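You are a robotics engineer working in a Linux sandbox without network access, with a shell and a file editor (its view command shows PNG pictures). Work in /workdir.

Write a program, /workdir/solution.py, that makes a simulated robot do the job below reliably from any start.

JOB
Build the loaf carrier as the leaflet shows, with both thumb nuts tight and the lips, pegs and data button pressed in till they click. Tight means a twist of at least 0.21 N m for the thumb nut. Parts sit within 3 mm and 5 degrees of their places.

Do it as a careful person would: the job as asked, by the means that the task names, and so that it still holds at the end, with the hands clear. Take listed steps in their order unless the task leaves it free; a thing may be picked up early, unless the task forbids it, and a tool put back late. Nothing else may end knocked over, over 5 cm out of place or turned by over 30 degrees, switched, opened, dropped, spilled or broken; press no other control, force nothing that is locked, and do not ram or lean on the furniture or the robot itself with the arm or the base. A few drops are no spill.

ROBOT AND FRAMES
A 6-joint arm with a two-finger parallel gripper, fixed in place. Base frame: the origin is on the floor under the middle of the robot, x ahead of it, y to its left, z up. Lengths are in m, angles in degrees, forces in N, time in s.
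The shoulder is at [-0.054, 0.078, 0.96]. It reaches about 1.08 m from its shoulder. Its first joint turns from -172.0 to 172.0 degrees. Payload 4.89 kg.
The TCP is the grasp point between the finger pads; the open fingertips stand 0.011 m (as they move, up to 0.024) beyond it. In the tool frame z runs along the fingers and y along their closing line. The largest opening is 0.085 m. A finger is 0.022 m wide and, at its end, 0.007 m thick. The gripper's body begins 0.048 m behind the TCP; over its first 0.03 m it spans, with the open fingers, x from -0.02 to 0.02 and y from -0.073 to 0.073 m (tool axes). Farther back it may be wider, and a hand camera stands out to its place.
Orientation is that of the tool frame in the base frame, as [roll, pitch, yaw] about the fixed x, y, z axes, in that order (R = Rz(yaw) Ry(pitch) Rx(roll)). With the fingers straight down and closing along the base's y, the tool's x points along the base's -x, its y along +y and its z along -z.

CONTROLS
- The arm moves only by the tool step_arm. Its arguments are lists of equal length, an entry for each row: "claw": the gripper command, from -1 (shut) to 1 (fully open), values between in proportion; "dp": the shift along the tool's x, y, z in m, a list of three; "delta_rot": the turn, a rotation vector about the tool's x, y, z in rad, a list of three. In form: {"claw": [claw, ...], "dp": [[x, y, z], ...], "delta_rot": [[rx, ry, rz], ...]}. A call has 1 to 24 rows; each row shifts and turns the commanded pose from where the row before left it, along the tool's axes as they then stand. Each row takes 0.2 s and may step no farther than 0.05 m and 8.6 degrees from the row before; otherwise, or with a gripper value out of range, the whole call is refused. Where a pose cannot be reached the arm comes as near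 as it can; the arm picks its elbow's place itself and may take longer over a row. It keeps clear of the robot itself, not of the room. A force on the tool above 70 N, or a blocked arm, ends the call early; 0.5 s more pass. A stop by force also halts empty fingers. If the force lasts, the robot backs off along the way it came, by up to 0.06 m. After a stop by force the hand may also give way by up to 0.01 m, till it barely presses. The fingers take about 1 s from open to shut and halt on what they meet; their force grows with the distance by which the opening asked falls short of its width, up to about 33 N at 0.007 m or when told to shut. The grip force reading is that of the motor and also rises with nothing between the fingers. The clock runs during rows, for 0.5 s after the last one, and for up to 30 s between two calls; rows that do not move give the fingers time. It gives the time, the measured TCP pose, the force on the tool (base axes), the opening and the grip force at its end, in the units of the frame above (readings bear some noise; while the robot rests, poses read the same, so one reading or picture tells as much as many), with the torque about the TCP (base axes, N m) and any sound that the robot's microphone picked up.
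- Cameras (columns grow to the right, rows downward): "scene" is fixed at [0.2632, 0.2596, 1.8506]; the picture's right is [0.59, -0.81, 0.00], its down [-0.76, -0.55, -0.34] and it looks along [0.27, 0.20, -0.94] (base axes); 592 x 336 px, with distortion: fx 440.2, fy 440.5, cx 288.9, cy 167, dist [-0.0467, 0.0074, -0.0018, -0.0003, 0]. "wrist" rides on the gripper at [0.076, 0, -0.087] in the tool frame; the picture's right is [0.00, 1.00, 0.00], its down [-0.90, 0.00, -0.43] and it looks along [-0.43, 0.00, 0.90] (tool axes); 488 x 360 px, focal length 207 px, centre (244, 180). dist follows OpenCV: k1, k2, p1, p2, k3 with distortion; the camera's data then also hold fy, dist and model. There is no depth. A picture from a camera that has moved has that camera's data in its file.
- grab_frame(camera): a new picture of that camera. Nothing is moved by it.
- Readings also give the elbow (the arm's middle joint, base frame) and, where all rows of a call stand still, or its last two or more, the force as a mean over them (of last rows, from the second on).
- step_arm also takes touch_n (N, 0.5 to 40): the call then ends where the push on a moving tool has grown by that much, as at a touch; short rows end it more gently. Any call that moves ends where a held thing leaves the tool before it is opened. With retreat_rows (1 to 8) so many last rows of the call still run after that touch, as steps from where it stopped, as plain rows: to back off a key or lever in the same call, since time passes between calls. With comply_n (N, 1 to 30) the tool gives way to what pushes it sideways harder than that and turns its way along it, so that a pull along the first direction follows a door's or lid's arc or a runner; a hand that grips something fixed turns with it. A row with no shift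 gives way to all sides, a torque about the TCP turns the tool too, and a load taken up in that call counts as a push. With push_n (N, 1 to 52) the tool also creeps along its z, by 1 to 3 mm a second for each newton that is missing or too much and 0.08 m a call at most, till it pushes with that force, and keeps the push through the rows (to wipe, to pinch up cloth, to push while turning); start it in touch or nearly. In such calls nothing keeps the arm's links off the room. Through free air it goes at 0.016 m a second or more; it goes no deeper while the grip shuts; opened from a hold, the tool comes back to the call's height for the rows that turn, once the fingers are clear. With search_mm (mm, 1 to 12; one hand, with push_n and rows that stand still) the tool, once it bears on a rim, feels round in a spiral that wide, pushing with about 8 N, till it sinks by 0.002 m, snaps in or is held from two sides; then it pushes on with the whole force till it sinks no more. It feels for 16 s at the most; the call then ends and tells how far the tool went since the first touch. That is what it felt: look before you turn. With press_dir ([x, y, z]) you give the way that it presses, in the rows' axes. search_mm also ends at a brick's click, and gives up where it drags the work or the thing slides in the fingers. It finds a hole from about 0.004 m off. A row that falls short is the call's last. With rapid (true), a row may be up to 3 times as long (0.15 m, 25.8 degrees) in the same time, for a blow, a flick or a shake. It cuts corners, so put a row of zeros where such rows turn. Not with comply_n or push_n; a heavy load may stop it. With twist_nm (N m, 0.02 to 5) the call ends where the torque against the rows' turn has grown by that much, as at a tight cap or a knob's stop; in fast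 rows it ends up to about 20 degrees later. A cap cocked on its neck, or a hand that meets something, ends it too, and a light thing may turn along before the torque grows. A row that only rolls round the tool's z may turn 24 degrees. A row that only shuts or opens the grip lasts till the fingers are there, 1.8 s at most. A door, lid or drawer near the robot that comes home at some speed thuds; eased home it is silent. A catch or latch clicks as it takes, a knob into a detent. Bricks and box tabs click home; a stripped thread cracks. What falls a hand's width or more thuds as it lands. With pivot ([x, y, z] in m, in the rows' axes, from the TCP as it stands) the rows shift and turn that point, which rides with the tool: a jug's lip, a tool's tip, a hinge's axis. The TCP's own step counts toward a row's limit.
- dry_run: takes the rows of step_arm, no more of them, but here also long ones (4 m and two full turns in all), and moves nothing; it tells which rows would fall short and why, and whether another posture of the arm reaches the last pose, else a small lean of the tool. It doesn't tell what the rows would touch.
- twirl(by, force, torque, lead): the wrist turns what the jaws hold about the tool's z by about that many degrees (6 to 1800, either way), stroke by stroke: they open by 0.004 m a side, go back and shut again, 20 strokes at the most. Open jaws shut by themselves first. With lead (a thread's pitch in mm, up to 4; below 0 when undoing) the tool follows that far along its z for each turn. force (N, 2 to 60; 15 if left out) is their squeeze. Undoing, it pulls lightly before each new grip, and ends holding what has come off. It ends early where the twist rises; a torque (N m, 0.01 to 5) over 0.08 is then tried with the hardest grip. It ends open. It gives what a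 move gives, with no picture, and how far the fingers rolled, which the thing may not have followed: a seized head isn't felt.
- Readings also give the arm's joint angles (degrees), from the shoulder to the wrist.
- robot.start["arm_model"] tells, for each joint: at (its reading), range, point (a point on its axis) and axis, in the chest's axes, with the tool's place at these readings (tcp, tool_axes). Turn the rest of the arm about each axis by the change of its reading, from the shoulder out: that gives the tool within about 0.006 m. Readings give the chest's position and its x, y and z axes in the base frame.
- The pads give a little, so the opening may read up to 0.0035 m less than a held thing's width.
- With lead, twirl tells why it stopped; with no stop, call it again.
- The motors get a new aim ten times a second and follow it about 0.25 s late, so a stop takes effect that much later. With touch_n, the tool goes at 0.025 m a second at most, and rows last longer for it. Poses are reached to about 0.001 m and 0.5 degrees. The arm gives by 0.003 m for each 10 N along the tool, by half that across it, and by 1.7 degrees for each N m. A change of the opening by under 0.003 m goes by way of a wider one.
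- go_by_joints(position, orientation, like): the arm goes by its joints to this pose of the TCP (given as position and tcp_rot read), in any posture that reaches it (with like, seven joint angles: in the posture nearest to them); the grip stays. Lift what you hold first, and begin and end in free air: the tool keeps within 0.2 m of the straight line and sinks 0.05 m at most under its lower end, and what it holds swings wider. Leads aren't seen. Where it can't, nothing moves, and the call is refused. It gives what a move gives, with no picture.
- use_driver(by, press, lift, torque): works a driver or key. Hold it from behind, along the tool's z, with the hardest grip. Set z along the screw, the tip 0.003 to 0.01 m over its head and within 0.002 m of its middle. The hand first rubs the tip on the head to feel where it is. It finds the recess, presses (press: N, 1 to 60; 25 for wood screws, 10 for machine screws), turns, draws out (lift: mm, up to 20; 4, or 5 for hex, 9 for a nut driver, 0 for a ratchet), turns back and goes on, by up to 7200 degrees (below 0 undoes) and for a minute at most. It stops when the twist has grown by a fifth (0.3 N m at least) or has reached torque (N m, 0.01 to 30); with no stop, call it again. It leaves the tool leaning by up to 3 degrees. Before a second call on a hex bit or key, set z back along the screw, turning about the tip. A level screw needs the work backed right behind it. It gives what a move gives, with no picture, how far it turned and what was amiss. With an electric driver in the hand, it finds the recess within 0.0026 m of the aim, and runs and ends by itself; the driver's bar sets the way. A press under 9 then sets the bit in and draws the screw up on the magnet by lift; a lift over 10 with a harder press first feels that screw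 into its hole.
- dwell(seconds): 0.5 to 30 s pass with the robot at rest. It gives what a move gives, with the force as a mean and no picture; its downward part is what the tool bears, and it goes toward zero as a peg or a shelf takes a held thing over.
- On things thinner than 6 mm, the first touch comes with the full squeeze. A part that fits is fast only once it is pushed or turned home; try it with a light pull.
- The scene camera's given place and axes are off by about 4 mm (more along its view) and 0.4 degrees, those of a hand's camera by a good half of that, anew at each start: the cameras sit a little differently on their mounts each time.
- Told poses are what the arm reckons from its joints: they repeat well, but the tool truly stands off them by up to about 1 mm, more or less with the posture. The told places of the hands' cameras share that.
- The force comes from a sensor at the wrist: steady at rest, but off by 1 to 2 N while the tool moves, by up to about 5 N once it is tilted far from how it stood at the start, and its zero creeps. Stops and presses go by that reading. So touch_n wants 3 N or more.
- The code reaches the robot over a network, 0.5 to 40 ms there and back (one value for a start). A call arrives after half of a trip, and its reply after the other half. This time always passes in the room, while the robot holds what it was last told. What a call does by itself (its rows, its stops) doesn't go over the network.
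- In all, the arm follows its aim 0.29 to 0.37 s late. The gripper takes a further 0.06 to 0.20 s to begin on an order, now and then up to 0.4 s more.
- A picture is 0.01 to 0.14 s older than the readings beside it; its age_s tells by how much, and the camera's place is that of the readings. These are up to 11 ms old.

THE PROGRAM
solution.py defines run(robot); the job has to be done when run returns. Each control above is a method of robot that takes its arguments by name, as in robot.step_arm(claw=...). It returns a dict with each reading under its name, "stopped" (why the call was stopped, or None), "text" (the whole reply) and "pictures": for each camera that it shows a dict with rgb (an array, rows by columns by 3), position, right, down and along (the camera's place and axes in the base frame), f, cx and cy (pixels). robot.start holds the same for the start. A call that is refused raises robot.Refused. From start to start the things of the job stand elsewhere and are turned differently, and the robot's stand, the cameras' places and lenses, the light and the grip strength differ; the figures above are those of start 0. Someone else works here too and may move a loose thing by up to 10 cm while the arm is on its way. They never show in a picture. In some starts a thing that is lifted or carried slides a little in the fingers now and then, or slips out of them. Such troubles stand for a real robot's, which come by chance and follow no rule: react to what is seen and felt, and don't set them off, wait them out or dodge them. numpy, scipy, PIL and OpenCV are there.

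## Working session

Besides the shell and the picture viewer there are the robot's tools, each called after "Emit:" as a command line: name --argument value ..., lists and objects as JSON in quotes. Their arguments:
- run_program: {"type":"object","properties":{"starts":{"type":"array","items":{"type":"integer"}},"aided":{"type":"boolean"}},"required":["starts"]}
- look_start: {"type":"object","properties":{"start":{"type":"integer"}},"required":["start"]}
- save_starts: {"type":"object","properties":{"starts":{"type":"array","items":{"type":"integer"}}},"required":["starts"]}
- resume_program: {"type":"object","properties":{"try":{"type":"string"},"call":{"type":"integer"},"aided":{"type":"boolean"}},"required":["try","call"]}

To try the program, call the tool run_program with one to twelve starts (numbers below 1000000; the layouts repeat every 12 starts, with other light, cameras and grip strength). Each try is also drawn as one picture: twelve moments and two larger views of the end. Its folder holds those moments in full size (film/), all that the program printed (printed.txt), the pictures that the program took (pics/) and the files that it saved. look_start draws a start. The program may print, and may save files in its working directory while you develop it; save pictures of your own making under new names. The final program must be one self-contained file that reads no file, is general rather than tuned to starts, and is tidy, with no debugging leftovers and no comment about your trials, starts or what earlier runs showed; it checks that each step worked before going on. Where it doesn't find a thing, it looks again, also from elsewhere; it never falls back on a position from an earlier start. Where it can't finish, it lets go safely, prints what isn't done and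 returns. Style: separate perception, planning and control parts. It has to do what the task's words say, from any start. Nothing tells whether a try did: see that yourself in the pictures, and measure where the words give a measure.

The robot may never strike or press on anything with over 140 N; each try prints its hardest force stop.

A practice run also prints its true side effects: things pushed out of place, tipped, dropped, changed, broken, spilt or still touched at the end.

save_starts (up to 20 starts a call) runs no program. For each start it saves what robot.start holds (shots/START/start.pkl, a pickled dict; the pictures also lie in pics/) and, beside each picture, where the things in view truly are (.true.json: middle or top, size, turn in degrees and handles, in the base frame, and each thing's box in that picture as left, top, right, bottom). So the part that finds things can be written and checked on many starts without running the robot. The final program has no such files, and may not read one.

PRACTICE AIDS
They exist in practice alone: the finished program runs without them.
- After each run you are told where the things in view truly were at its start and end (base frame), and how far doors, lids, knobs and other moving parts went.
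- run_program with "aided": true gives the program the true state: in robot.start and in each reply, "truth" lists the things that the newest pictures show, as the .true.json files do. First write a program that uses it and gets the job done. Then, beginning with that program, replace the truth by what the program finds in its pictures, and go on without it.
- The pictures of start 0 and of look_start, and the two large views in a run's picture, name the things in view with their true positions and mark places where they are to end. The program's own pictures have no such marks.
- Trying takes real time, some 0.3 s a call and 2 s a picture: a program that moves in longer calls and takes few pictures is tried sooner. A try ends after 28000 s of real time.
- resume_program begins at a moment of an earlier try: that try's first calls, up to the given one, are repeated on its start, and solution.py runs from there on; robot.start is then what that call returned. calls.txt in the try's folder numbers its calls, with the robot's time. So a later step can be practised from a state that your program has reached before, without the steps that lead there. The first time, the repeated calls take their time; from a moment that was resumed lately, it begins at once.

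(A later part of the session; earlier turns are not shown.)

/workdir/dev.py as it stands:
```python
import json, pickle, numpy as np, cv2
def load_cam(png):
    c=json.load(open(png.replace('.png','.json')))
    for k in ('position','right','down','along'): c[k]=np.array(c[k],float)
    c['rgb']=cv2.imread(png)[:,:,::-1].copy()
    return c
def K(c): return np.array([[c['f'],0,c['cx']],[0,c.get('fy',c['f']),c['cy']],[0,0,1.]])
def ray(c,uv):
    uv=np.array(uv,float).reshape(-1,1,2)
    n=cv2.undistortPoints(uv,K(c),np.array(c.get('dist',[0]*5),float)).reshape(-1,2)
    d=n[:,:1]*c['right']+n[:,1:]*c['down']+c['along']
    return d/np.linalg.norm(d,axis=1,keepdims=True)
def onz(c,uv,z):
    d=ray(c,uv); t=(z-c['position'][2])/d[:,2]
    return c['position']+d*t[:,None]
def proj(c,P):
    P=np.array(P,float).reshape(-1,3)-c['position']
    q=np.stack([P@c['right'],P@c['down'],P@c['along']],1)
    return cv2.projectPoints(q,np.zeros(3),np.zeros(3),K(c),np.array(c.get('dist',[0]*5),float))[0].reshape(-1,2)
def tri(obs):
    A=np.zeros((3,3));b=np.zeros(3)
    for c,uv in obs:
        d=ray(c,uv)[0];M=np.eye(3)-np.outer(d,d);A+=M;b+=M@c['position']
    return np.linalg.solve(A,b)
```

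```bash
cd /workdir && python3 -c "
from dev import *
c0=load_cam('shots/0/pics/000_scene.png');c2=load_cam('shots/2/pics/000_scene.png')
for z in (0.74,0.78,0.85,0.9,0.95,1.0):
    print(z,onz(c0,[(1093/3,5/3),(1579/3,276/3),(1362/3,545/3),(967/3,300/3)],z).round(3).tolist())
print(c2['position'],c2['f'],c2['dist'])
for z in (0.74,0.78,0.85,0.9,0.95,1.0):
    print(z,onz(c2,[(1352-1184,73),(1449-1184,17),(1463-1184,88),(1389-1184,141)],z).round(3).tolist())
"

```

```text
0.74 [[1.163, 0.624, 0.74], [1.174, 0.072, 0.74], [0.809, 0.112, 0.74], [0.802, 0.534, 0.74]]
0.78 [[1.131, 0.611, 0.78], [1.141, 0.079, 0.78], [0.789, 0.118, 0.78], [0.783, 0.525, 0.78]]
0.85 [[1.074, 0.588, 0.85], [1.083, 0.09, 0.85], [0.755, 0.127, 0.85], [0.749, 0.507, 0.85]]
0.9 [[1.034, 0.571, 0.9], [1.042, 0.099, 0.9], [0.73, 0.133, 0.9], [0.724, 0.495, 0.9]]
0.95 [[0.993, 0.555, 0.95], [1.001, 0.107, 0.95], [0.705, 0.14, 0.95], [0.7, 0.483, 0.95]]
1.0 [[0.953, 0.539, 1.0], [0.96, 0.116, 1.0], [0.681, 0.147, 1.0], [0.676, 0.47, 1.0]]
[0.126  0.7878 2.1641] 399.9 [-0.0467, 0.0074, -0.0018, -0.0003, 0]
0.74 [[1.17, 0.64, 0.74], [1.162, 0.15, 0.74], [0.836, 0.311, 0.74], [0.817, 0.681, 0.74]]
0.78 [[1.14, 0.644, 0.78], [1.133, 0.168, 0.78], [0.816, 0.325, 0.78], [0.798, 0.684, 0.78]]
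0.85 [[1.089, 0.651, 0.85], [1.082, 0.199, 0.85], [0.781, 0.348, 0.85], [0.764, 0.689, 0.85]]
0.9 [[1.053, 0.656, 0.9], [1.046, 0.222, 0.9], [0.756, 0.365, 0.9], [0.74, 0.693, 0.9]]
0.95 [[1.016, 0.661, 0.95], [1.01, 0.244, 0.95], [0.731, 0.382, 0.95], [0.715, 0.696, 0.95]]
1.0 [[0.979, 0.667, 1.0], [0.973, 0.266, 1.0], [0.706, 0.398, 1.0], [0.691, 0.7, 1.0]]
```

```bash
cd /workdir && cat > lib0.py <<'EOF'
import numpy as np, time
from scipy.spatial.transform import Rotation as Rot

def rpy(R): return Rot.from_matrix(R).as_euler('xyz', degrees=True)
def mat(e): return Rot.from_euler('xyz', e, degrees=True).as_matrix()
DOWN = np.array([[-1.,0,0],[0,1,0],[0,0,-1]])
def down(yaw=0, lean=0, side=0):
    "yaw about base z; lean tips the fingers forward (away from the camera side)"
    return Rot.from_euler('z', yaw, degrees=True).as_matrix() @ Rot.from_euler('x', side, degrees=True).as_matrix() @ Rot.from_euler('y', -lean, degrees=True).as_matrix() @ DOWN

class Arm:
    def __init__(s, robot):
        s.r = robot; s.claw = 1.0; s.take(robot.start); s.sync()
        s.claw = min(1, s.last['width']/0.0425-1)
        if s.last['grip_force']>8: s.claw=-1
    def take(s, r):
        s.last = r; s.p = np.array(r['position'], float); s.R = mat(r['tcp_rot'])
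        return r
    def sync(s): s.cp, s.cR = s.p.copy(), s.R.copy()
    def rows(s, p, R, step=0.045, turn=8.0):
        rv = Rot.from_matrix(s.cR.T @ R).as_rotvec()
        n = max(1, int(np.ceil(max(np.linalg.norm(p - s.cp)/step, np.degrees(np.linalg.norm(rv))/turn))))
        out = []; Rc = s.cR.copy(); d = (p - s.cp)/n
        for i in range(n):
            out.append(((Rc.T @ d).tolist(), (rv/n).tolist())); Rc = Rc @ Rot.from_rotvec(rv/n).as_matrix()
        return out
    def move(s, p, R=None, step=0.045, turn=8.0, w=None, hold=0, say=False, **kw):
        p = np.array(p, float); R = s.cR if R is None else R
        if w is not None: s.claw = float(np.clip(w/0.0425-1, -1, 1))
        rows = s.rows(p, R, step, turn) + [([0,0,0],[0,0,0])]*hold
        for i in range(0, len(rows), 24):
            c = rows[i:i+24]
            r = s.take(s.r.step_arm(claw=[s.claw]*len(c), dp=[a for a,b in c], delta_rot=[b for a,b in c], **kw))
            if say: print(r['text'])
            if r['stopped']:
                print('STOPPED', r['stopped']); s.sync(); return r
        s.cp, s.cR = p, R
        return r
    def grip(s, w, say=False):
        s.claw = float(np.clip(w/0.0425-1, -1, 1))
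        r = s.take(s.r.step_arm(claw=[s.claw], dp=[[0,0,0]], delta_rot=[[0,0,0]]))
        if say: print(r['text'])
        return r
    def brief(s, tag=''):
        r=s.last
        print(tag, 't',r['t'],'p',r['position'],'rot',r['tcp_rot'],'F',r['force'],'T',r['torque'],'w',r['width'],'g',r['grip_force'],'|',r['stopped'], {k:v for k,v in r.items() if k not in ('t','position','tcp_rot','force','torque','width','grip_force','stopped','text','pictures','joint angles','elbow','chest position','chest axes','truth','arm_model')})
    def cam_at(s, c, R):
        "TCP position that puts the camera at c"
        return np.array(c) - R @ np.array([0.076, 0, -0.087])
    def look(s, cam='wrist'):
        return s.r.grab_frame(camera=cam)
EOF
cat > exp.py <<'EOF'
def run(robot):
    a = Arm(robot)
    r = a.move([0.5,0.35,1.08], down(0), say=True)
    print({k:(list(v) if k=='pictures' else v) for k,v in r.items() if k!='text'})
    r = a.look()
    print({k:(list(v) if k=='pictures' else v) for k,v in r.items()})
    R = down(0, 50)
    up = np.array([0.5,0,0.866]); n = np.array([-0.866,0,0.5]); org = np.array([0.805,0.323,0.74])
    for (u,v,d) in [(0,0.18,0.24),(0.14,0.2,0.15),(0.05,0.2,0.15),(-0.05,0.2,0.15),(-0.14,0.2,0.15),(-0.14,0.12,0.16),(-0.05,0.12,0.16),(0.05,0.12,0.16),(0.14,0.12,0.16)]:
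        c = org + up*v + n*d + np.array([0,u,0])
        Rr = R if v>0.15 else down(0,40)
        a.move(a.cam_at(c,Rr), Rr); a.brief()
        a.look()
EOF
cat lib0.py exp.py > solution.py
```

```text
(no output)
```

Emit:
run_program --starts '[0]'

```text
start 0: the program ran to its end; ended at 15 s after 20 calls; force stops 0; side effects: none; picture: runs/002_start0/film.png
truly, at the start (base frame, m): carrier floor middle [0.656, 0.44, 0.819], turned -89.0 degrees; end plate middle [0.66, 0.81, 0.802], turned -90.0 degrees; divider middle [0.49, 0.81, 0.787], turned -90.0 degrees; end plate middle [0.66, 0.73, 0.802], turned -90.0 degrees; divider middle [0.49, 0.73, 0.787], turned -90.0 degrees; fence rod middle [0.615, 0.138, 0.814], turned -90.0 degrees; fence rod middle [0.615, 0.08, 0.814], turned -90.0 degrees; fence rod middle [0.615, 0.022, 0.814], turned -90.0 degrees; fence rod middle [0.675, 0.138, 0.814], turned -90.0 degrees; fence rod middle [0.675, 0.08, 0.814], turned -90.0 degrees; fence rod middle [0.675, 0.022, 0.814], turned -90.0 degrees; top rail middle [0.455, 0.425, 0.756], turned -90.0 degrees; lip strip middle [0.399, 0.695, 0.748], turned -87.0 degrees; lip strip middle [0.486, 0.655, 0.748], turned 2.0 degrees; lip strip middle [0.52, 0.299, 0.748], turned 74.0 degrees; thumb nut middle [0.419, 0.415, 0.749], turned -143.0 degrees
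truly, at the end (base frame, m): carrier floor middle [0.656, 0.44, 0.819], turned -89.0 degrees; end plate middle [0.66, 0.81, 0.802], turned -90.0 degrees; divider middle [0.49, 0.81, 0.787], turned -90.0 degrees; end plate middle [0.66, 0.73, 0.802], turned -90.0 degrees; divider middle [0.49, 0.73, 0.787], turned -90.0 degrees; fence rod middle [0.615, 0.138, 0.814], turned -90.0 degrees; fence rod middle [0.615, 0.08, 0.814], turned -90.0 degrees; fence rod middle [0.615, 0.022, 0.814], turned -90.0 degrees; fence rod middle [0.675, 0.138, 0.814], turned -90.0 degrees; fence rod middle [0.675, 0.08, 0.814], turned -90.0 degrees; fence rod middle [0.675, 0.022, 0.814], turned -90.0 degrees; top rail middle [0.455, 0.425, 0.756], turned -90.0 degrees; lip strip middle [0.399, 0.695, 0.748], turned -87.0 degrees; lip strip middle [0.486, 0.655, 0.748], turned 2.0 degrees; lip strip middle [0.52, 0.299, 0.748], turned 74.0 degrees; thumb nut middle [0.419, 0.415, 0.749], turned -143.0 degrees
th: 0.0853
grip_force: 0.0
joint angles: [24.6, 7.9, 0.0, 90.9, 98.6, 89.9, 24.6]
elbow: [0.11, 0.0309, 1.3811]
joints allow a turn about the tool's z of: [150.0, -200.0]
chest position: [0.0, 0.0, 0.9599]
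chest axes: [[1.0, -0.0001, 0.0], [0.0001, 1.0, 0.0], [0.0, 0.0, 1.0]]
{'stopped': None, 't': 2.2, 'position': [0.4997, 0.3491, 1.0794], 'tcp_rot': [-180.0, -0.1, 180.0], 'force': [-0.9, 0.3, 0.2], 'torque': [-0.04, -0.11, 0.0], 'width': 0.0853, 'grip_force': 0.0, 'joint angles': [24.6, 7.9, 0.0, 90.9, 98.6, 89.9, 24.6], 'elbow': [0.11, 0.0309, 1.3811], "joints allow a turn about the tool's z of": [150.0, -200.0], 'chest position': [0.0, 0.0, 0.9599], 'chest axes': [[1.0, -0.0001, 0.0], [0.0001, 1.0, 0.0], [0.0, 0.0, 1.0]], 'pictures': []}
{'stopped': None, 'text': 'taken', 'taken': '', 'pictures': ['wrist']}
 t 4.2 p [0.8017, 0.3219, 1.0175] rot [-179.8, 49.7, 180.0] F [-1.0, -1.6, 0.5] T [0.14, -0.04, 0.17] w 0.0853 g 0.0 | None {"joints allow a turn about the tool's z of": [160.0, -180.0]}
 t 5.7 p [0.8901, 0.4623, 0.9891] rot [-179.6, 49.8, -180.0] F [-0.9, -1.3, 0.2] T [0.14, -0.06, 0.14] w 0.0853 g 0.0 | None {"joints allow a turn about the tool's z of": [150.0, -190.0]}
 t 7.0 p [0.8903, 0.3724, 0.9903] rot [180.0, 50.1, -180.0] F [-0.8, -1.8, 0.4] T [0.15, 0.0, 0.18] w 0.0853 g 0.1 | None {"joints allow a turn about the tool's z of": [160.0, -180.0]}
 t 8.2 p [0.8902, 0.2721, 0.9899] rot [180.0, 50.0, 180.0] F [-0.2, -1.6, 0.4] T [0.16, 0.05, 0.18] w 0.0853 g 0.2 | None {"joints allow a turn about the tool's z of": [160.0, -180.0]}
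 t 9.5 p [0.8896, 0.1823, 0.99] rot [-179.9, 50.0, 180.0] F [-0.5, -2.0, 1.1] T [0.19, 0.11, 0.21] w 0.0853 g 0.0 | None {"joints allow a turn about the tool's z of": [170.0, -170.0]}
 t 10.9 p [0.8396, 0.1822, 0.9052] rot [-179.9, 40.1, -180.0] F [-0.6, -1.0, 0.9] T [0.11, 0.03, 0.09] w 0.0853 g 0.0 | None {"joints allow a turn about the tool's z of": [170.0, -170.0]}
 t 12.1 p [0.84, 0.2732, 0.905] rot [-179.8, 40.1, -180.0] F [-0.6, -1.6, 0.4] T [0.2, -0.03, 0.15] w 0.0853 g 0.0 | None {"joints allow a turn about the tool's z of": [160.0, -180.0]}
 t 13.4 p [0.8399, 0.3728, 0.9049] rot [-179.7, 40.0, -179.9] F [-0.4, -1.3, 0.3] T [0.17, -0.02, 0.12] w 0.0853 g 0.1 | None {"joints allow a turn about the tool's z of": [160.0, -190.0]}
 t 14.7 p [0.8398, 0.4623, 0.905] rot [-179.7, 40.0, -179.9] F [0.1, -1.2, 0.5] T [0.16, 0.07, 0.11] w 0.0853 g 0.1 | None {"joints allow a turn about the tool's z of": [150.0, -190.0]}
```

```bash
cd /workdir && ls runs/002_start0 runs/002_start0/pics runs/002_start0/film; cat runs/002_start0/calls.txt | head -8 | cut -c1-200; python3 -c "
import cv2,glob,numpy as np
f=sorted(glob.glob('runs/002_start0/pics/*wrist.png'));print(f)
ims=[cv2.rotate(cv2.imread(x),cv2.ROTATE_180) for x in f][-9:]
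cv2.imwrite('v/a.png',cv2.resize(ims[0],None,fx=3,fy=3,interpolation=cv2.INTER_CUBIC))
cv2.imwrite('v/b.png',np.vstack([np.hstack([cv2.resize(i,None,fx=2,fy=2,interpolation=cv2.INTER_CUBIC) for i in ims[k:k+2]]) for k in (1,3)]))
cv2.imwrite('v/c.png',np.vstack([np.hstack([cv2.resize(i,None,fx=2,fy=2,interpolation=cv2.INTER_CUBIC) for i in ims[k:k+2]]) for k in (5,7)]))
"
```

```text
runs/002_start0:
calls.txt
film
film.png
pics
printed.txt
solution.py

runs/002_start0/film:
00_0s.png
01_0s.png
02_6s.png
03_6s.png
04_6s.png
05_6s.png
06_11s.png
07_11s.png
08_11s.png
09_11s.png
10_15s.png
11_15s.png

runs/002_start0/pics:
000_scene.json
000_scene.png
000_wrist.json
000_wrist.png
002_wrist.json
002_wrist.png
004_wrist.json
004_wrist.png
007_wrist.json
007_wrist.png
009_wrist.json
009_wrist.png
011_wrist.json
011_wrist.png
013_wrist.json
013_wrist.png
016_wrist.json
016_wrist.png
018_wrist.json
018_wrist.png
020_wrist.json
020_wrist.png
022_wrist.json
022_wrist.png
1 2.2 s step_arm
2 2.2 s grab_frame
3 4.2 s step_arm
4 4.3 s grab_frame
5 5.7 s step_arm
6 5.7 s grab_frame
7 7.0 s step_arm
8 7.0 s grab_frame
['runs/002_start0/pics/000_wrist.png', 'runs/002_start0/pics/002_wrist.png', 'runs/002_start0/pics/004_wrist.png', 'runs/002_start0/pics/007_wrist.png', 'runs/002_start0/pics/009_wrist.png', 'runs/002_start0/pics/011_wrist.png', 'runs/002_start0/pics/013_wrist.png', 'runs/002_start0/pics/016_wrist.png', 'runs/002_start0/pics/018_wrist.png', 'runs/002_start0/pics/020_wrist.png', 'runs/002_start0/pics/022_wrist.png']
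```

View /workdir/v/b.png

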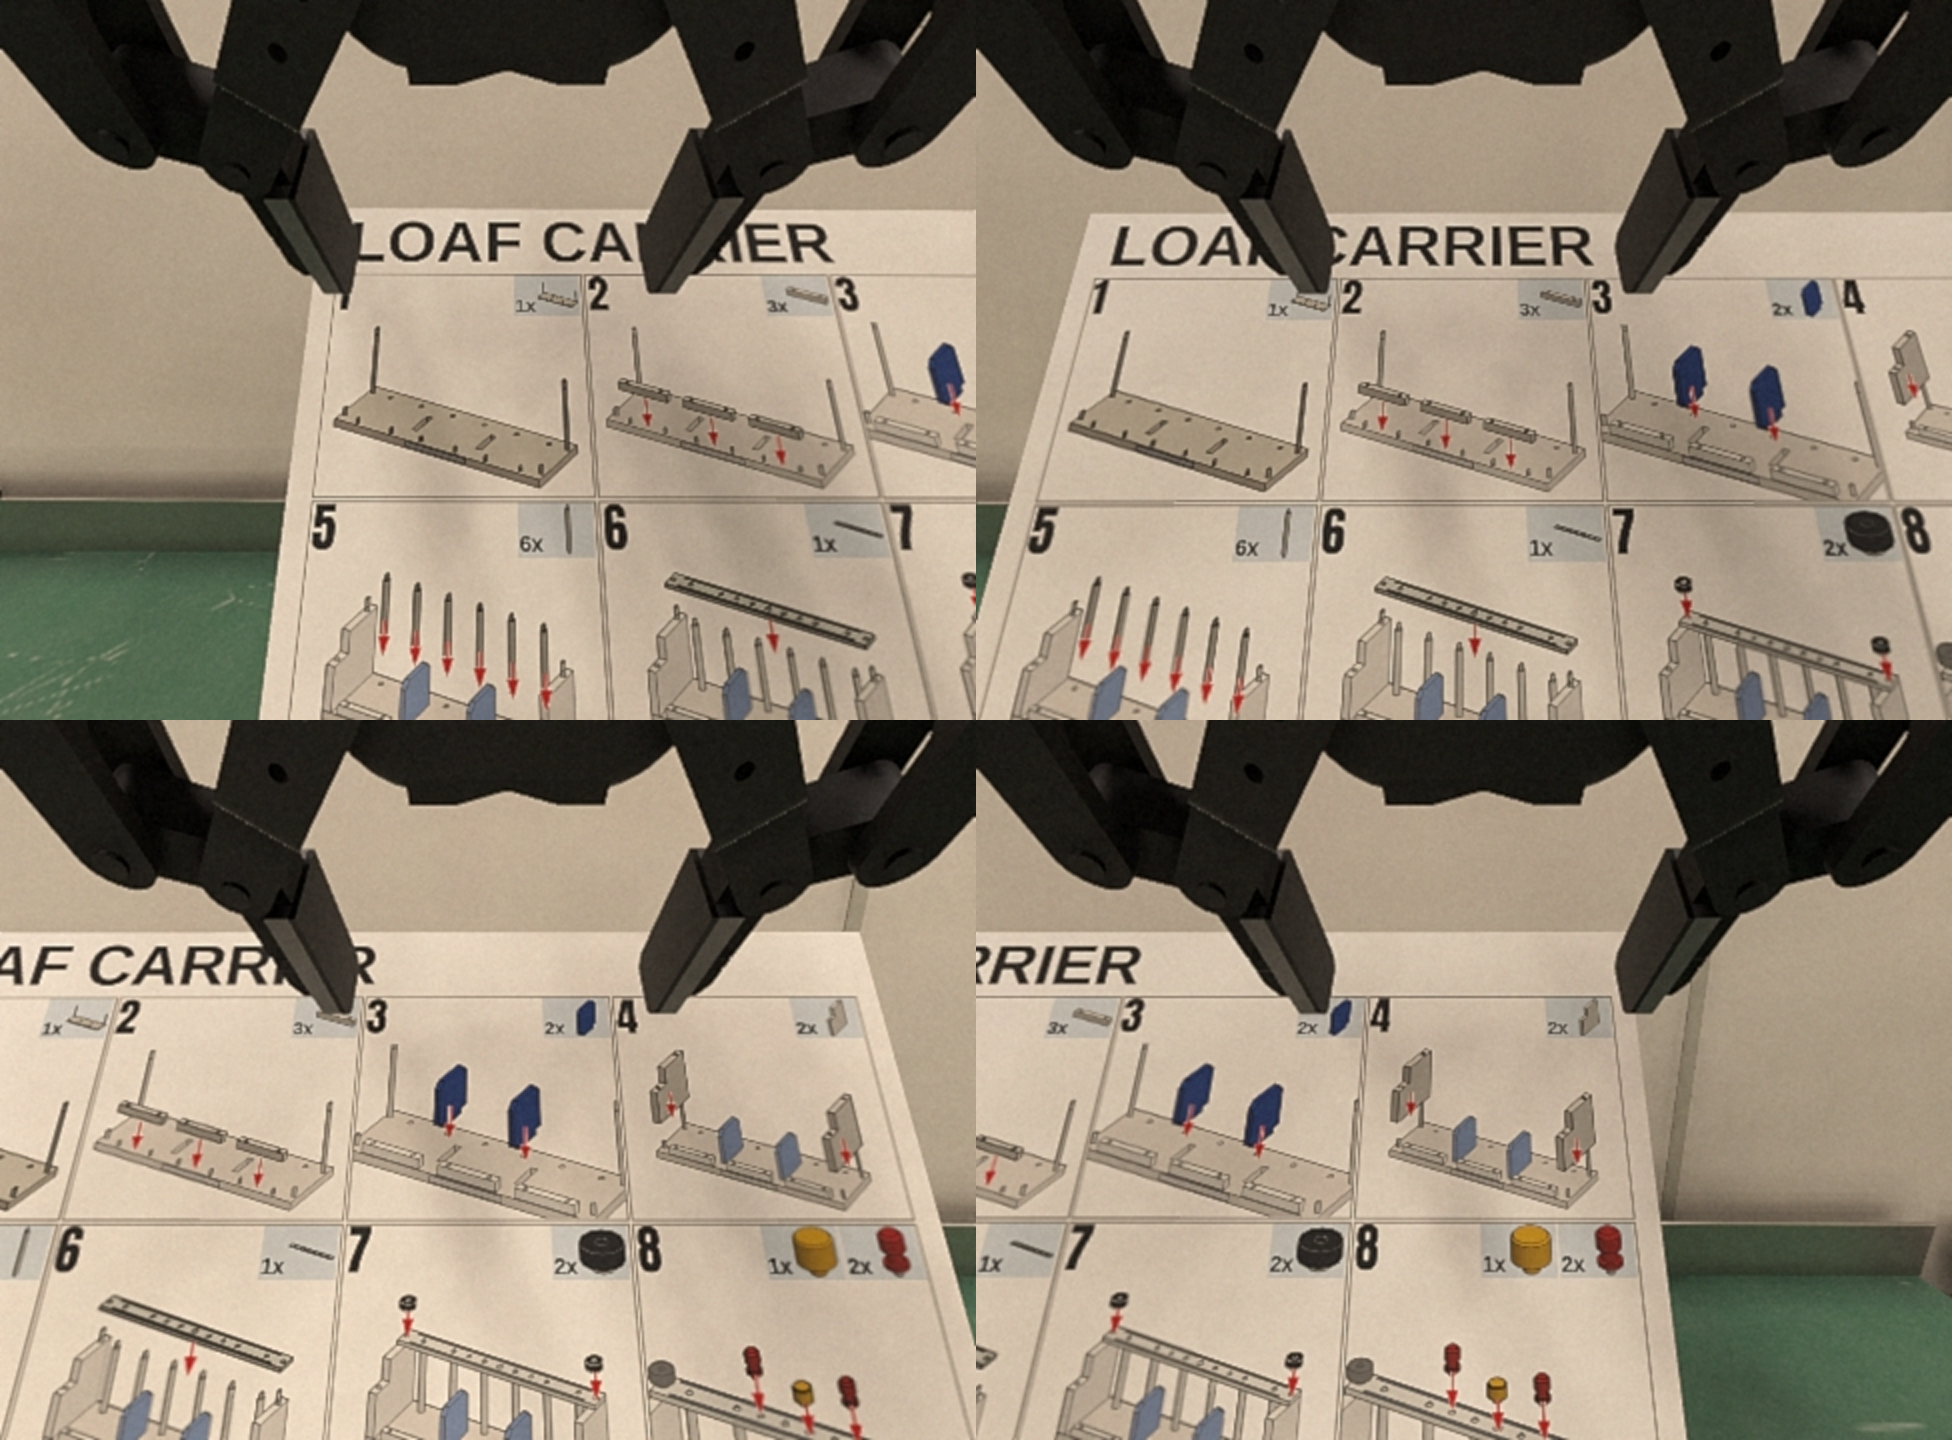

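View /workdir/v/c.png

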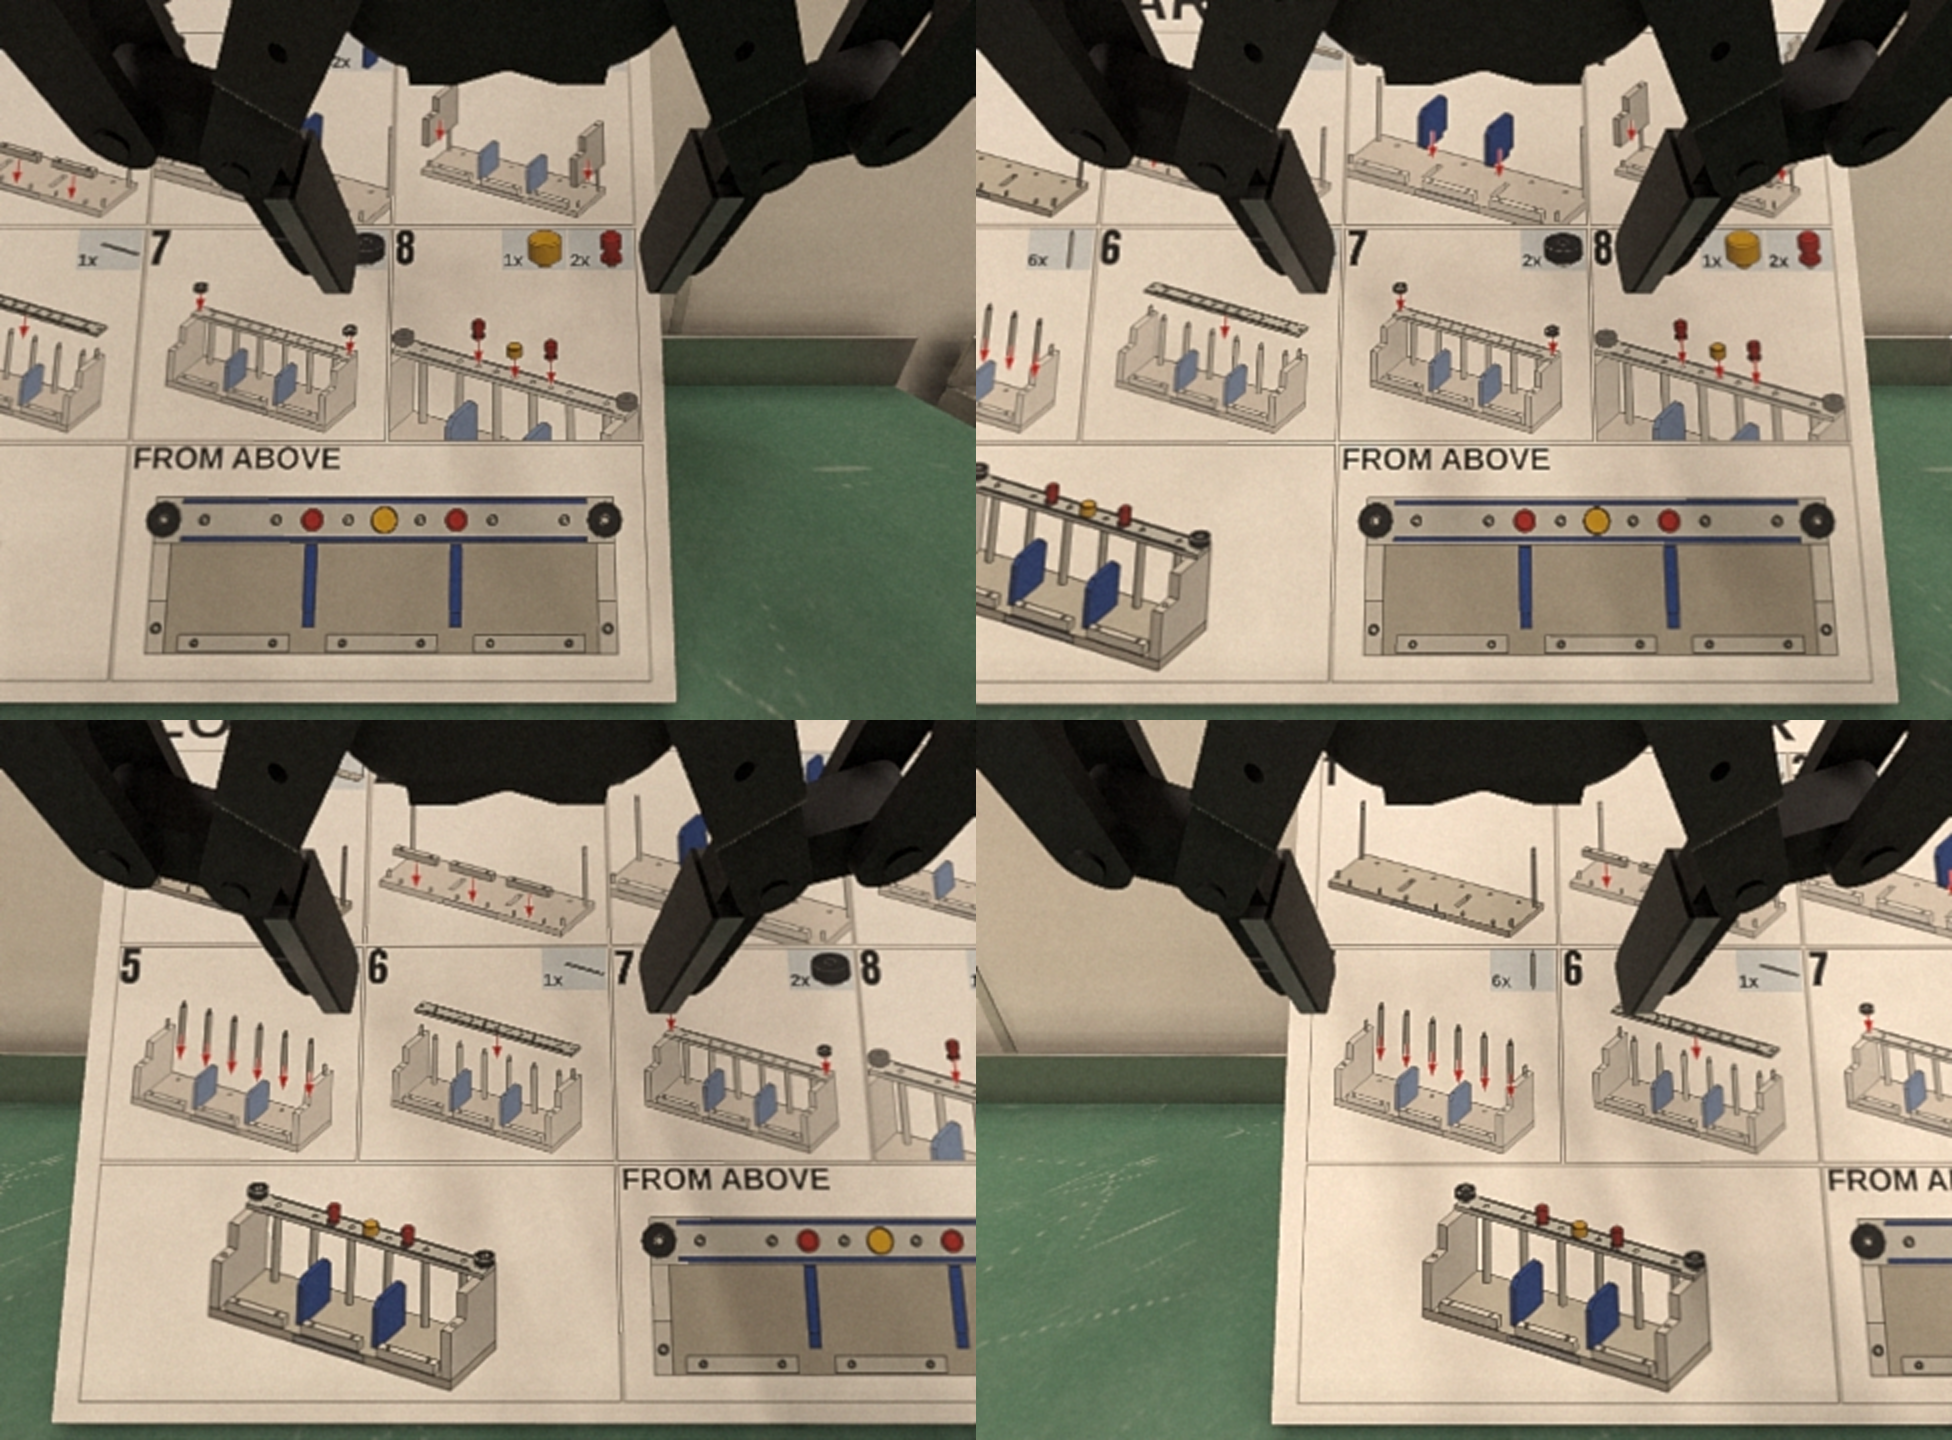

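```bash
cd /workdir && cat >> lib0.py <<'EOF'
    def view(s, target, dist, yaw=0, tilt=0, safe=None, up=0.0):
        "camera looks at target from dist, tilt = angle of the optical axis from the vertical"
        R = down(yaw, tilt-25.5)
        ax = R @ np.array([-0.4306,0,0.9026]); dn = R @ np.array([-0.9026,0,-0.4306])
        p = s.cam_at(np.array(target) - ax*dist + dn*up, R)
        if safe is not None:
            if s.cp[2] < safe: s.move([s.cp[0],s.cp[1],safe])
            s.move([p[0],p[1],max(safe,p[2])], R)
        s.move(p, R)
        r = s.look()
        return r
EOF
cat > exp.py <<'EOF'
import json
def run(robot):
    a = Arm(robot)
    a.move([0.5,0.35,1.08], down(0))
    seen={}
    def V(tag,*k,**kw):
        r=a.view(*k,**kw); 
        for t in r.get('truth',[]): seen[(t['name'],tuple(t['centre']))]={x:y for x,y in t.items() if x!='box'}
        print(tag,a.last['position'],a.last['stopped'])
    V('floor',[0.656,0.44,0.755],0.32,up=0.05)
    V('floorL',[0.656,0.55,0.755],0.17,safe=0.95,up=0.03)
    V('floorM',[0.656,0.44,0.755],0.17,up=0.03)
    V('floorR',[0.656,0.33,0.755],0.17,up=0.03)
    V('frontR',[0.61,0.29,0.76],0.17,tilt=60,up=0.02)
    V('frontM',[0.61,0.44,0.76],0.17,tilt=60,up=0.02)
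    V('frontL',[0.61,0.58,0.76],0.17,tilt=60,up=0.02)
    V('tie',[0.70,0.245,0.87],0.16,tilt=75,safe=0.95,up=0.01)
    V('rods',[0.615,0.08,0.84],0.17,tilt=70,safe=0.98,up=0.02)
    V('rodstop',[0.645,0.08,0.88],0.16,tilt=0,safe=0.98,up=0.03)
    V('peg',[0.625,0.2,0.75],0.15,tilt=50,safe=0.98,up=0.02)
    V('rail',[0.455,0.425,0.76],0.24,tilt=0,safe=0.95,up=0.03)
    V('nut',[0.419,0.415,0.75],0.15,tilt=60,up=0.01)
    V('lip',[0.399,0.695,0.75],0.15,tilt=55,safe=0.95,up=0.01)
    V('div',[0.49,0.73,0.79],0.18,yaw=90,tilt=55,safe=0.98,up=0.02)
    V('end',[0.66,0.73,0.81],0.2,yaw=90,tilt=45,safe=0.98,up=0.02)
    V('endtop',[0.66,0.77,0.86],0.18,yaw=90,tilt=0,safe=0.98,up=0.02)
    V('divtop',[0.49,0.77,0.83],0.16,yaw=90,tilt=0,safe=0.98,up=0.02)
    for k in sorted(seen): print(seen[k])
EOF
cat lib0.py exp.py > solution.py
```

```text
(no output)
```

Emit:
run_program --starts '[0]' --aided true

```text
start 0: the program ran to its end; ended at 60 s after 58 calls; force stops 1, the hardest at 70 N; side effects: none; picture: runs/003_start0/film.png
truly, at the start (base frame, m): carrier floor middle [0.656, 0.44, 0.819], turned -89.0 degrees; end plate middle [0.66, 0.81, 0.802], turned -90.0 degrees; divider middle [0.49, 0.81, 0.787], turned -90.0 degrees; end plate middle [0.66, 0.73, 0.802], turned -90.0 degrees; divider middle [0.49, 0.73, 0.787], turned -90.0 degrees; fence rod middle [0.615, 0.138, 0.814], turned -90.0 degrees; fence rod middle [0.615, 0.08, 0.814], turned -90.0 degrees; fence rod middle [0.615, 0.022, 0.814], turned -90.0 degrees; fence rod middle [0.675, 0.138, 0.814], turned -90.0 degrees; fence rod middle [0.675, 0.08, 0.814], turned -90.0 degrees; fence rod middle [0.675, 0.022, 0.814], turned -90.0 degrees; top rail middle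 [0.455, 0.425, 0.756], turned -90.0 degrees; lip strip middle [0.399, 0.695, 0.748], turned -87.0 degrees; lip strip middle [0.486, 0.655, 0.748], turned 2.0 degrees; lip strip middle [0.52, 0.299, 0.748], turned 74.0 degrees; thumb nut middle [0.419, 0.415, 0.749], turned -143.0 degrees
truly, at the end (base frame, m): carrier floor middle [0.668, 0.522, 0.819], turned -141.0 degrees; end plate middle [0.66, 0.81, 0.802], turned -90.0 degrees; divider middle [0.49, 0.81, 0.787], turned -90.0 degrees; end plate middle [0.66, 0.73, 0.802], turned -90.0 degrees; divider middle [0.49, 0.73, 0.787], turned -90.0 degrees; fence rod middle [0.599, 0.132, 0.813], turned -89.0 degrees; fence rod middle [0.615, 0.08, 0.814], turned -90.0 degrees; fence rod middle [0.615, 0.022, 0.814], turned -90.0 degrees; fence rod middle [0.657, 0.131, 0.813], turned -88.0 degrees; fence rod middle [0.675, 0.08, 0.814], turned -90.0 degrees; fence rod middle [0.675, 0.022, 0.814], turned -90.0 degrees; top rail middle [0.441, 0.428, 0.756], turned -95.0 degrees; lip strip middle [0.399, 0.695, 0.748], turned -87.0 degrees; lip strip middle [0.486, 0.655, 0.748], turned 2.0 degrees; lifting peg middle [0.569, 0.215, 0.75], turned -51.0 degrees; thumb nut middle [0.73, 0.139, 0.749], turned 90.0 degrees
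ce rod', 'centre': [0.615, 0.08, 0.814], 'size': [0.012, 0.012, 0.138], 'yaw': -90.0, 'tilt': 0, 'foot_top_z': [0.745, 0.883]}
{'name': 'fence rod', 'centre': [0.615, 0.138, 0.814], 'size': [0.012, 0.012, 0.138], 'yaw': -90.0, 'tilt': 0, 'foot_top_z': [0.745, 0.883]}
{'name': 'fence rod', 'centre': [0.657, 0.131, 0.813], 'size': [0.012, 0.012, 0.138], 'yaw': -88.0, 'tilt': 18, 'foot_top_z': [0.745, 0.881]}
{'name': 'fence rod', 'centre': [0.675, 0.022, 0.814], 'size': [0.012, 0.012, 0.138], 'yaw': -90.0, 'tilt': 0, 'foot_top_z': [0.745, 0.883]}
{'name': 'fence rod', 'centre': [0.675, 0.08, 0.814], 'size': [0.012, 0.012, 0.138], 'yaw': -90.0, 'tilt': 0, 'foot_top_z': [0.745, 0.883]}
{'name': 'fence rod', 'centre': [0.675, 0.138, 0.814], 'size': [0.012, 0.012, 0.138], 'yaw': -90.0, 'tilt': 0, 'foot_top_z': [0.745, 0.883]}
{'name': 'lip strip', 'centre': [0.399, 0.695, 0.748], 'size': [0.096, 0.014, 0.016], 'yaw': -87.0, 'tilt': 0, 'foot_top_z': [0.74, 0.756]}
{'name': 'lip strip', 'centre': [0.486, 0.655, 0.748], 'size': [0.096, 0.014, 0.016], 'yaw': 2.0, 'tilt': 0, 'foot_top_z': [0.74, 0.756]}
{'name': 'lip strip', 'centre': [0.5, 0.429, 0.748], 'size': [0.096, 0.014, 0.016], 'yaw': 53.0, 'tilt': 0, 'foot_top_z': [0.74, 0.756]}
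{'name': 'lip strip', 'centre': [0.505, 0.305, 0.748], 'size': [0.096, 0.014, 0.016], 'yaw': 56.0, 'tilt': 0, 'foot_top_z': [0.74, 0.756]}
{'name': 'lip strip', 'centre': [0.507, 0.488, 0.748], 'size': [0.096, 0.014, 0.016], 'yaw': 38.0, 'tilt': 0, 'foot_top_z': [0.74, 0.756]}
{'name': 'lip strip', 'centre': [0.52, 0.299, 0.748], 'size': [0.096, 0.014, 0.016], 'yaw': 74.0, 'tilt': 0, 'foot_top_z': [0.74, 0.756]}
{'name': 'thumb nut', 'centre': [0.399, 0.418, 0.749], 'size': [0.032, 0.032, 0.019], 'yaw': -128.0, 'tilt': 0, 'foot_top_z': [0.74, 0.759]}
{'name': 'thumb nut', 'centre': [0.418, 0.415, 0.749], 'size': [0.032, 0.032, 0.019], 'yaw': -143.0, 'tilt': 0, 'foot_top_z': [0.74, 0.759]}
{'name': 'thumb nut', 'centre': [0.419, 0.415, 0.749], 'size': [0.032, 0.032, 0.019], 'yaw': -143.0, 'tilt': 0, 'foot_top_z': [0.74, 0.759]}
{'name': 'top rail', 'centre': [0.441, 0.428, 0.756], 'size': [0.408, 0.04, 0.008], 'yaw': -95.0, 'tilt': 0, 'foot_top_z': [0.752, 0.76]}
{'name': 'top rail', 'centre': [0.454, 0.425, 0.756], 'size': [0.408, 0.04, 0.008], 'yaw': -91.0, 'tilt': 0, 'foot_top_z': [0.752, 0.76]}
{'name': 'top rail', 'centre': [0.455, 0.425, 0.756], 'size': [0.408, 0.04, 0.008], 'yaw': -90.0, 'tilt': 0, 'foot_top_z': [0.752, 0.76]}
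```

```bash
cd /workdir && head -c 2500 runs/003_start0/printed.txt; grep -h -E "peg|button" runs/003_start0/printed.txt; ls runs/003_start0/pics/*.png | tr '\n' ' '
```

```text
floor [0.7217, 0.4342, 0.9699] None
floorL [0.7229, 0.4428, 0.8331] None
floorM [0.7228, 0.3325, 0.8317] None
floorR [0.7224, 0.2222, 0.8318] None
frontR [0.6007, 0.1807, 0.8728] None
frontM [0.59, 0.3303, 0.8482] None
STOPPED stopped in row 4: the force on the tool passed its limit at 70 N (the readings are from after the stop); the commanded pose is now the measured one
frontL [0.5874, 0.4175, 0.8499] stopped in row 4: the force on the tool passed its limit at 70 N (the readings are from after the stop); the commanded pose is now the measured one
tie [0.6634, 0.245, 0.9238] None
rods [0.5759, 0.0798, 0.91] None
rodstop [0.7054, 0.0793, 0.9307] None
peg [0.6277, 0.1989, 0.8149] None
rail [0.5166, 0.4247, 0.8888] None
nut [0.4063, 0.4137, 0.8054] None
lip [0.3916, 0.6936, 0.8051] None
div [0.4912, 0.7022, 0.8709] None
end [0.6616, 0.7016, 0.9089] None
endtop [0.659, 0.725, 0.9653] None
divtop [0.4899, 0.7577, 0.9252] None
{'name': 'carrier floor', 'centre': [0.64, 0.388, 0.829], 'size': [0.408, 0.132, 0.157], 'yaw': -126.0, 'tilt': 12, 'foot_top_z': [0.738, 0.92]}
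{'name': 'carrier floor', 'centre': [0.651, 0.449, 0.819], 'size': [0.408, 0.132, 0.157], 'yaw': -135.0, 'tilt': 0, 'foot_top_z': [0.74, 0.897]}
{'name': 'carrier floor', 'centre': [0.656, 0.44, 0.819], 'size': [0.408, 0.132, 0.157], 'yaw': -89.0, 'tilt': 0, 'foot_top_z': [0.74, 0.897]}
{'name': 'carrier floor', 'centre': [0.668, 0.522, 0.819], 'size': [0.408, 0.132, 0.157], 'yaw': -141.0, 'tilt': 0, 'foot_top_z': [0.74, 0.897]}
{'name': 'divider', 'centre': [0.49, 0.73, 0.787], 'size': [0.01, 0.08, 0.085], 'yaw': -90.0, 'tilt': 0, 'foot_top_z': [0.745, 0.83]}
{'name': 'divider', 'centre': [0.49, 0.81, 0.787], 'size': [0.01, 0.08, 0.085], 'yaw': -90.0, 'tilt': 0, 'foot_top_z': [0.745, 0.83]}
{'name': 'end plate', 'centre': [0.66, 0.73, 0.802], 'size': [0.016, 0.132, 0.116], 'yaw': -90.0, 'tilt': 0, 'foot_top_z': [0.744, 0.86]}
{'name': 'end plate', 'centre': [0.66, 0.81, 0.802], 'size': [0.016, 0.132, 0.116], 'yaw': -90.0, 'tilt': 0, 'foot_top_z': [0.744, 0.86]}
{'name': 'fence rod', 'centre': [0.598, 0.132, 0.813], 'size': [0.012, 0.012, 0.138], 'yaw': -89.0, 'tilt': 16, 'foot_top_z': [0.745, 0.882]}
{'name': 'fence rod', 'centre': [0.598, 0.133, 0.813], 'size': [0.012, 0.012, 0.138], 'yaw': -90.0, 'tilt': 17, 'foot_top_z': [0.745, 0.881]}
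{'name': 'fence rod', 'centre': [0.599, 0.132, 0.813], 'size': [0.012, 0.012, 0.138], 'yaw': -89.0, 'tilt': 16, 'foot_top_z': [0.745, 0.882]}
{'name': 'fence peg [0.6277, 0.1989, 0.8149] None
runs/003_start0/pics/000_scene.png runs/003_start0/pics/000_wrist.png runs/003_start0/pics/003_wrist.png runs/003_start0/pics/007_wrist.png runs/003_start0/pics/009_wrist.png runs/003_start0/pics/011_wrist.png runs/003_start0/pics/014_wrist.png runs/003_start0/pics/016_wrist.png runs/003_start0/pics/018_wrist.png runs/003_start0/pics/023_wrist.png runs/003_start0/pics/027_wrist.png runs/003_start0/pics/032_wrist.png runs/003_start0/pics/037_wrist.png runs/003_start0/pics/042_wrist.png runs/003_start0/pics/044_wrist.png runs/003_start0/pics/049_wrist.png runs/003_start0/pics/054_wrist.png runs/003_start0/pics/059_wrist.png runs/003_start0/pics/063_wrist.png runs/003_start0/pics/068_wrist.png 
```

View /workdir/runs/003_start0/film.png

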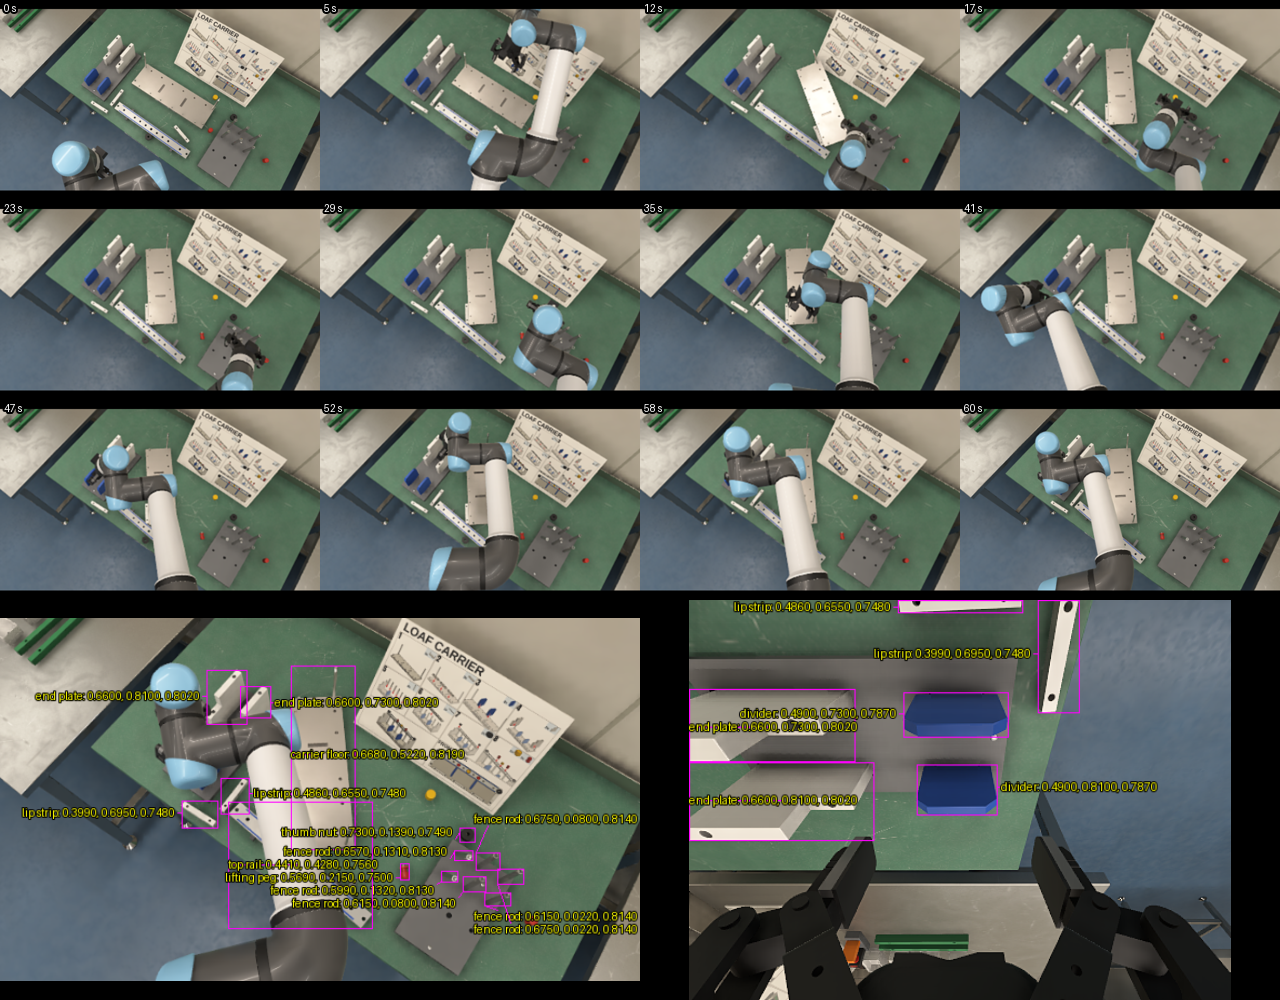

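```bash
cd /workdir && cat >> dev.py <<'EOF'
def sheet(files,out,scale=2,cols=2,rot=True,crop=None):
    ims=[]
    for f in files:
        im=cv2.imread(f) if isinstance(f,str) else f
        if crop: im=im[crop[1]:crop[3],crop[0]:crop[2]]
        if rot: im=cv2.rotate(im,cv2.ROTATE_180)
        ims.append(cv2.resize(im,None,fx=scale,fy=scale,interpolation=cv2.INTER_CUBIC))
    while len(ims)%cols: ims.append(ims[0]*0)
    cv2.imwrite(out,np.vstack([np.hstack(ims[k:k+cols]) for k in range(0,len(ims),cols)]))
EOF
python3 -c "
from dev import *
P='runs/003_start0/pics/%03d_wrist.png'
sheet([P%i for i in (3,7,27,32,37,44)],'v/a.png',2,2,crop=(0,0,488,260))
sheet([P%i for i in (42,49,54,59,63,68)],'v/b.png',2,2,crop=(0,0,488,260))
"
```

```text
(no output)
```

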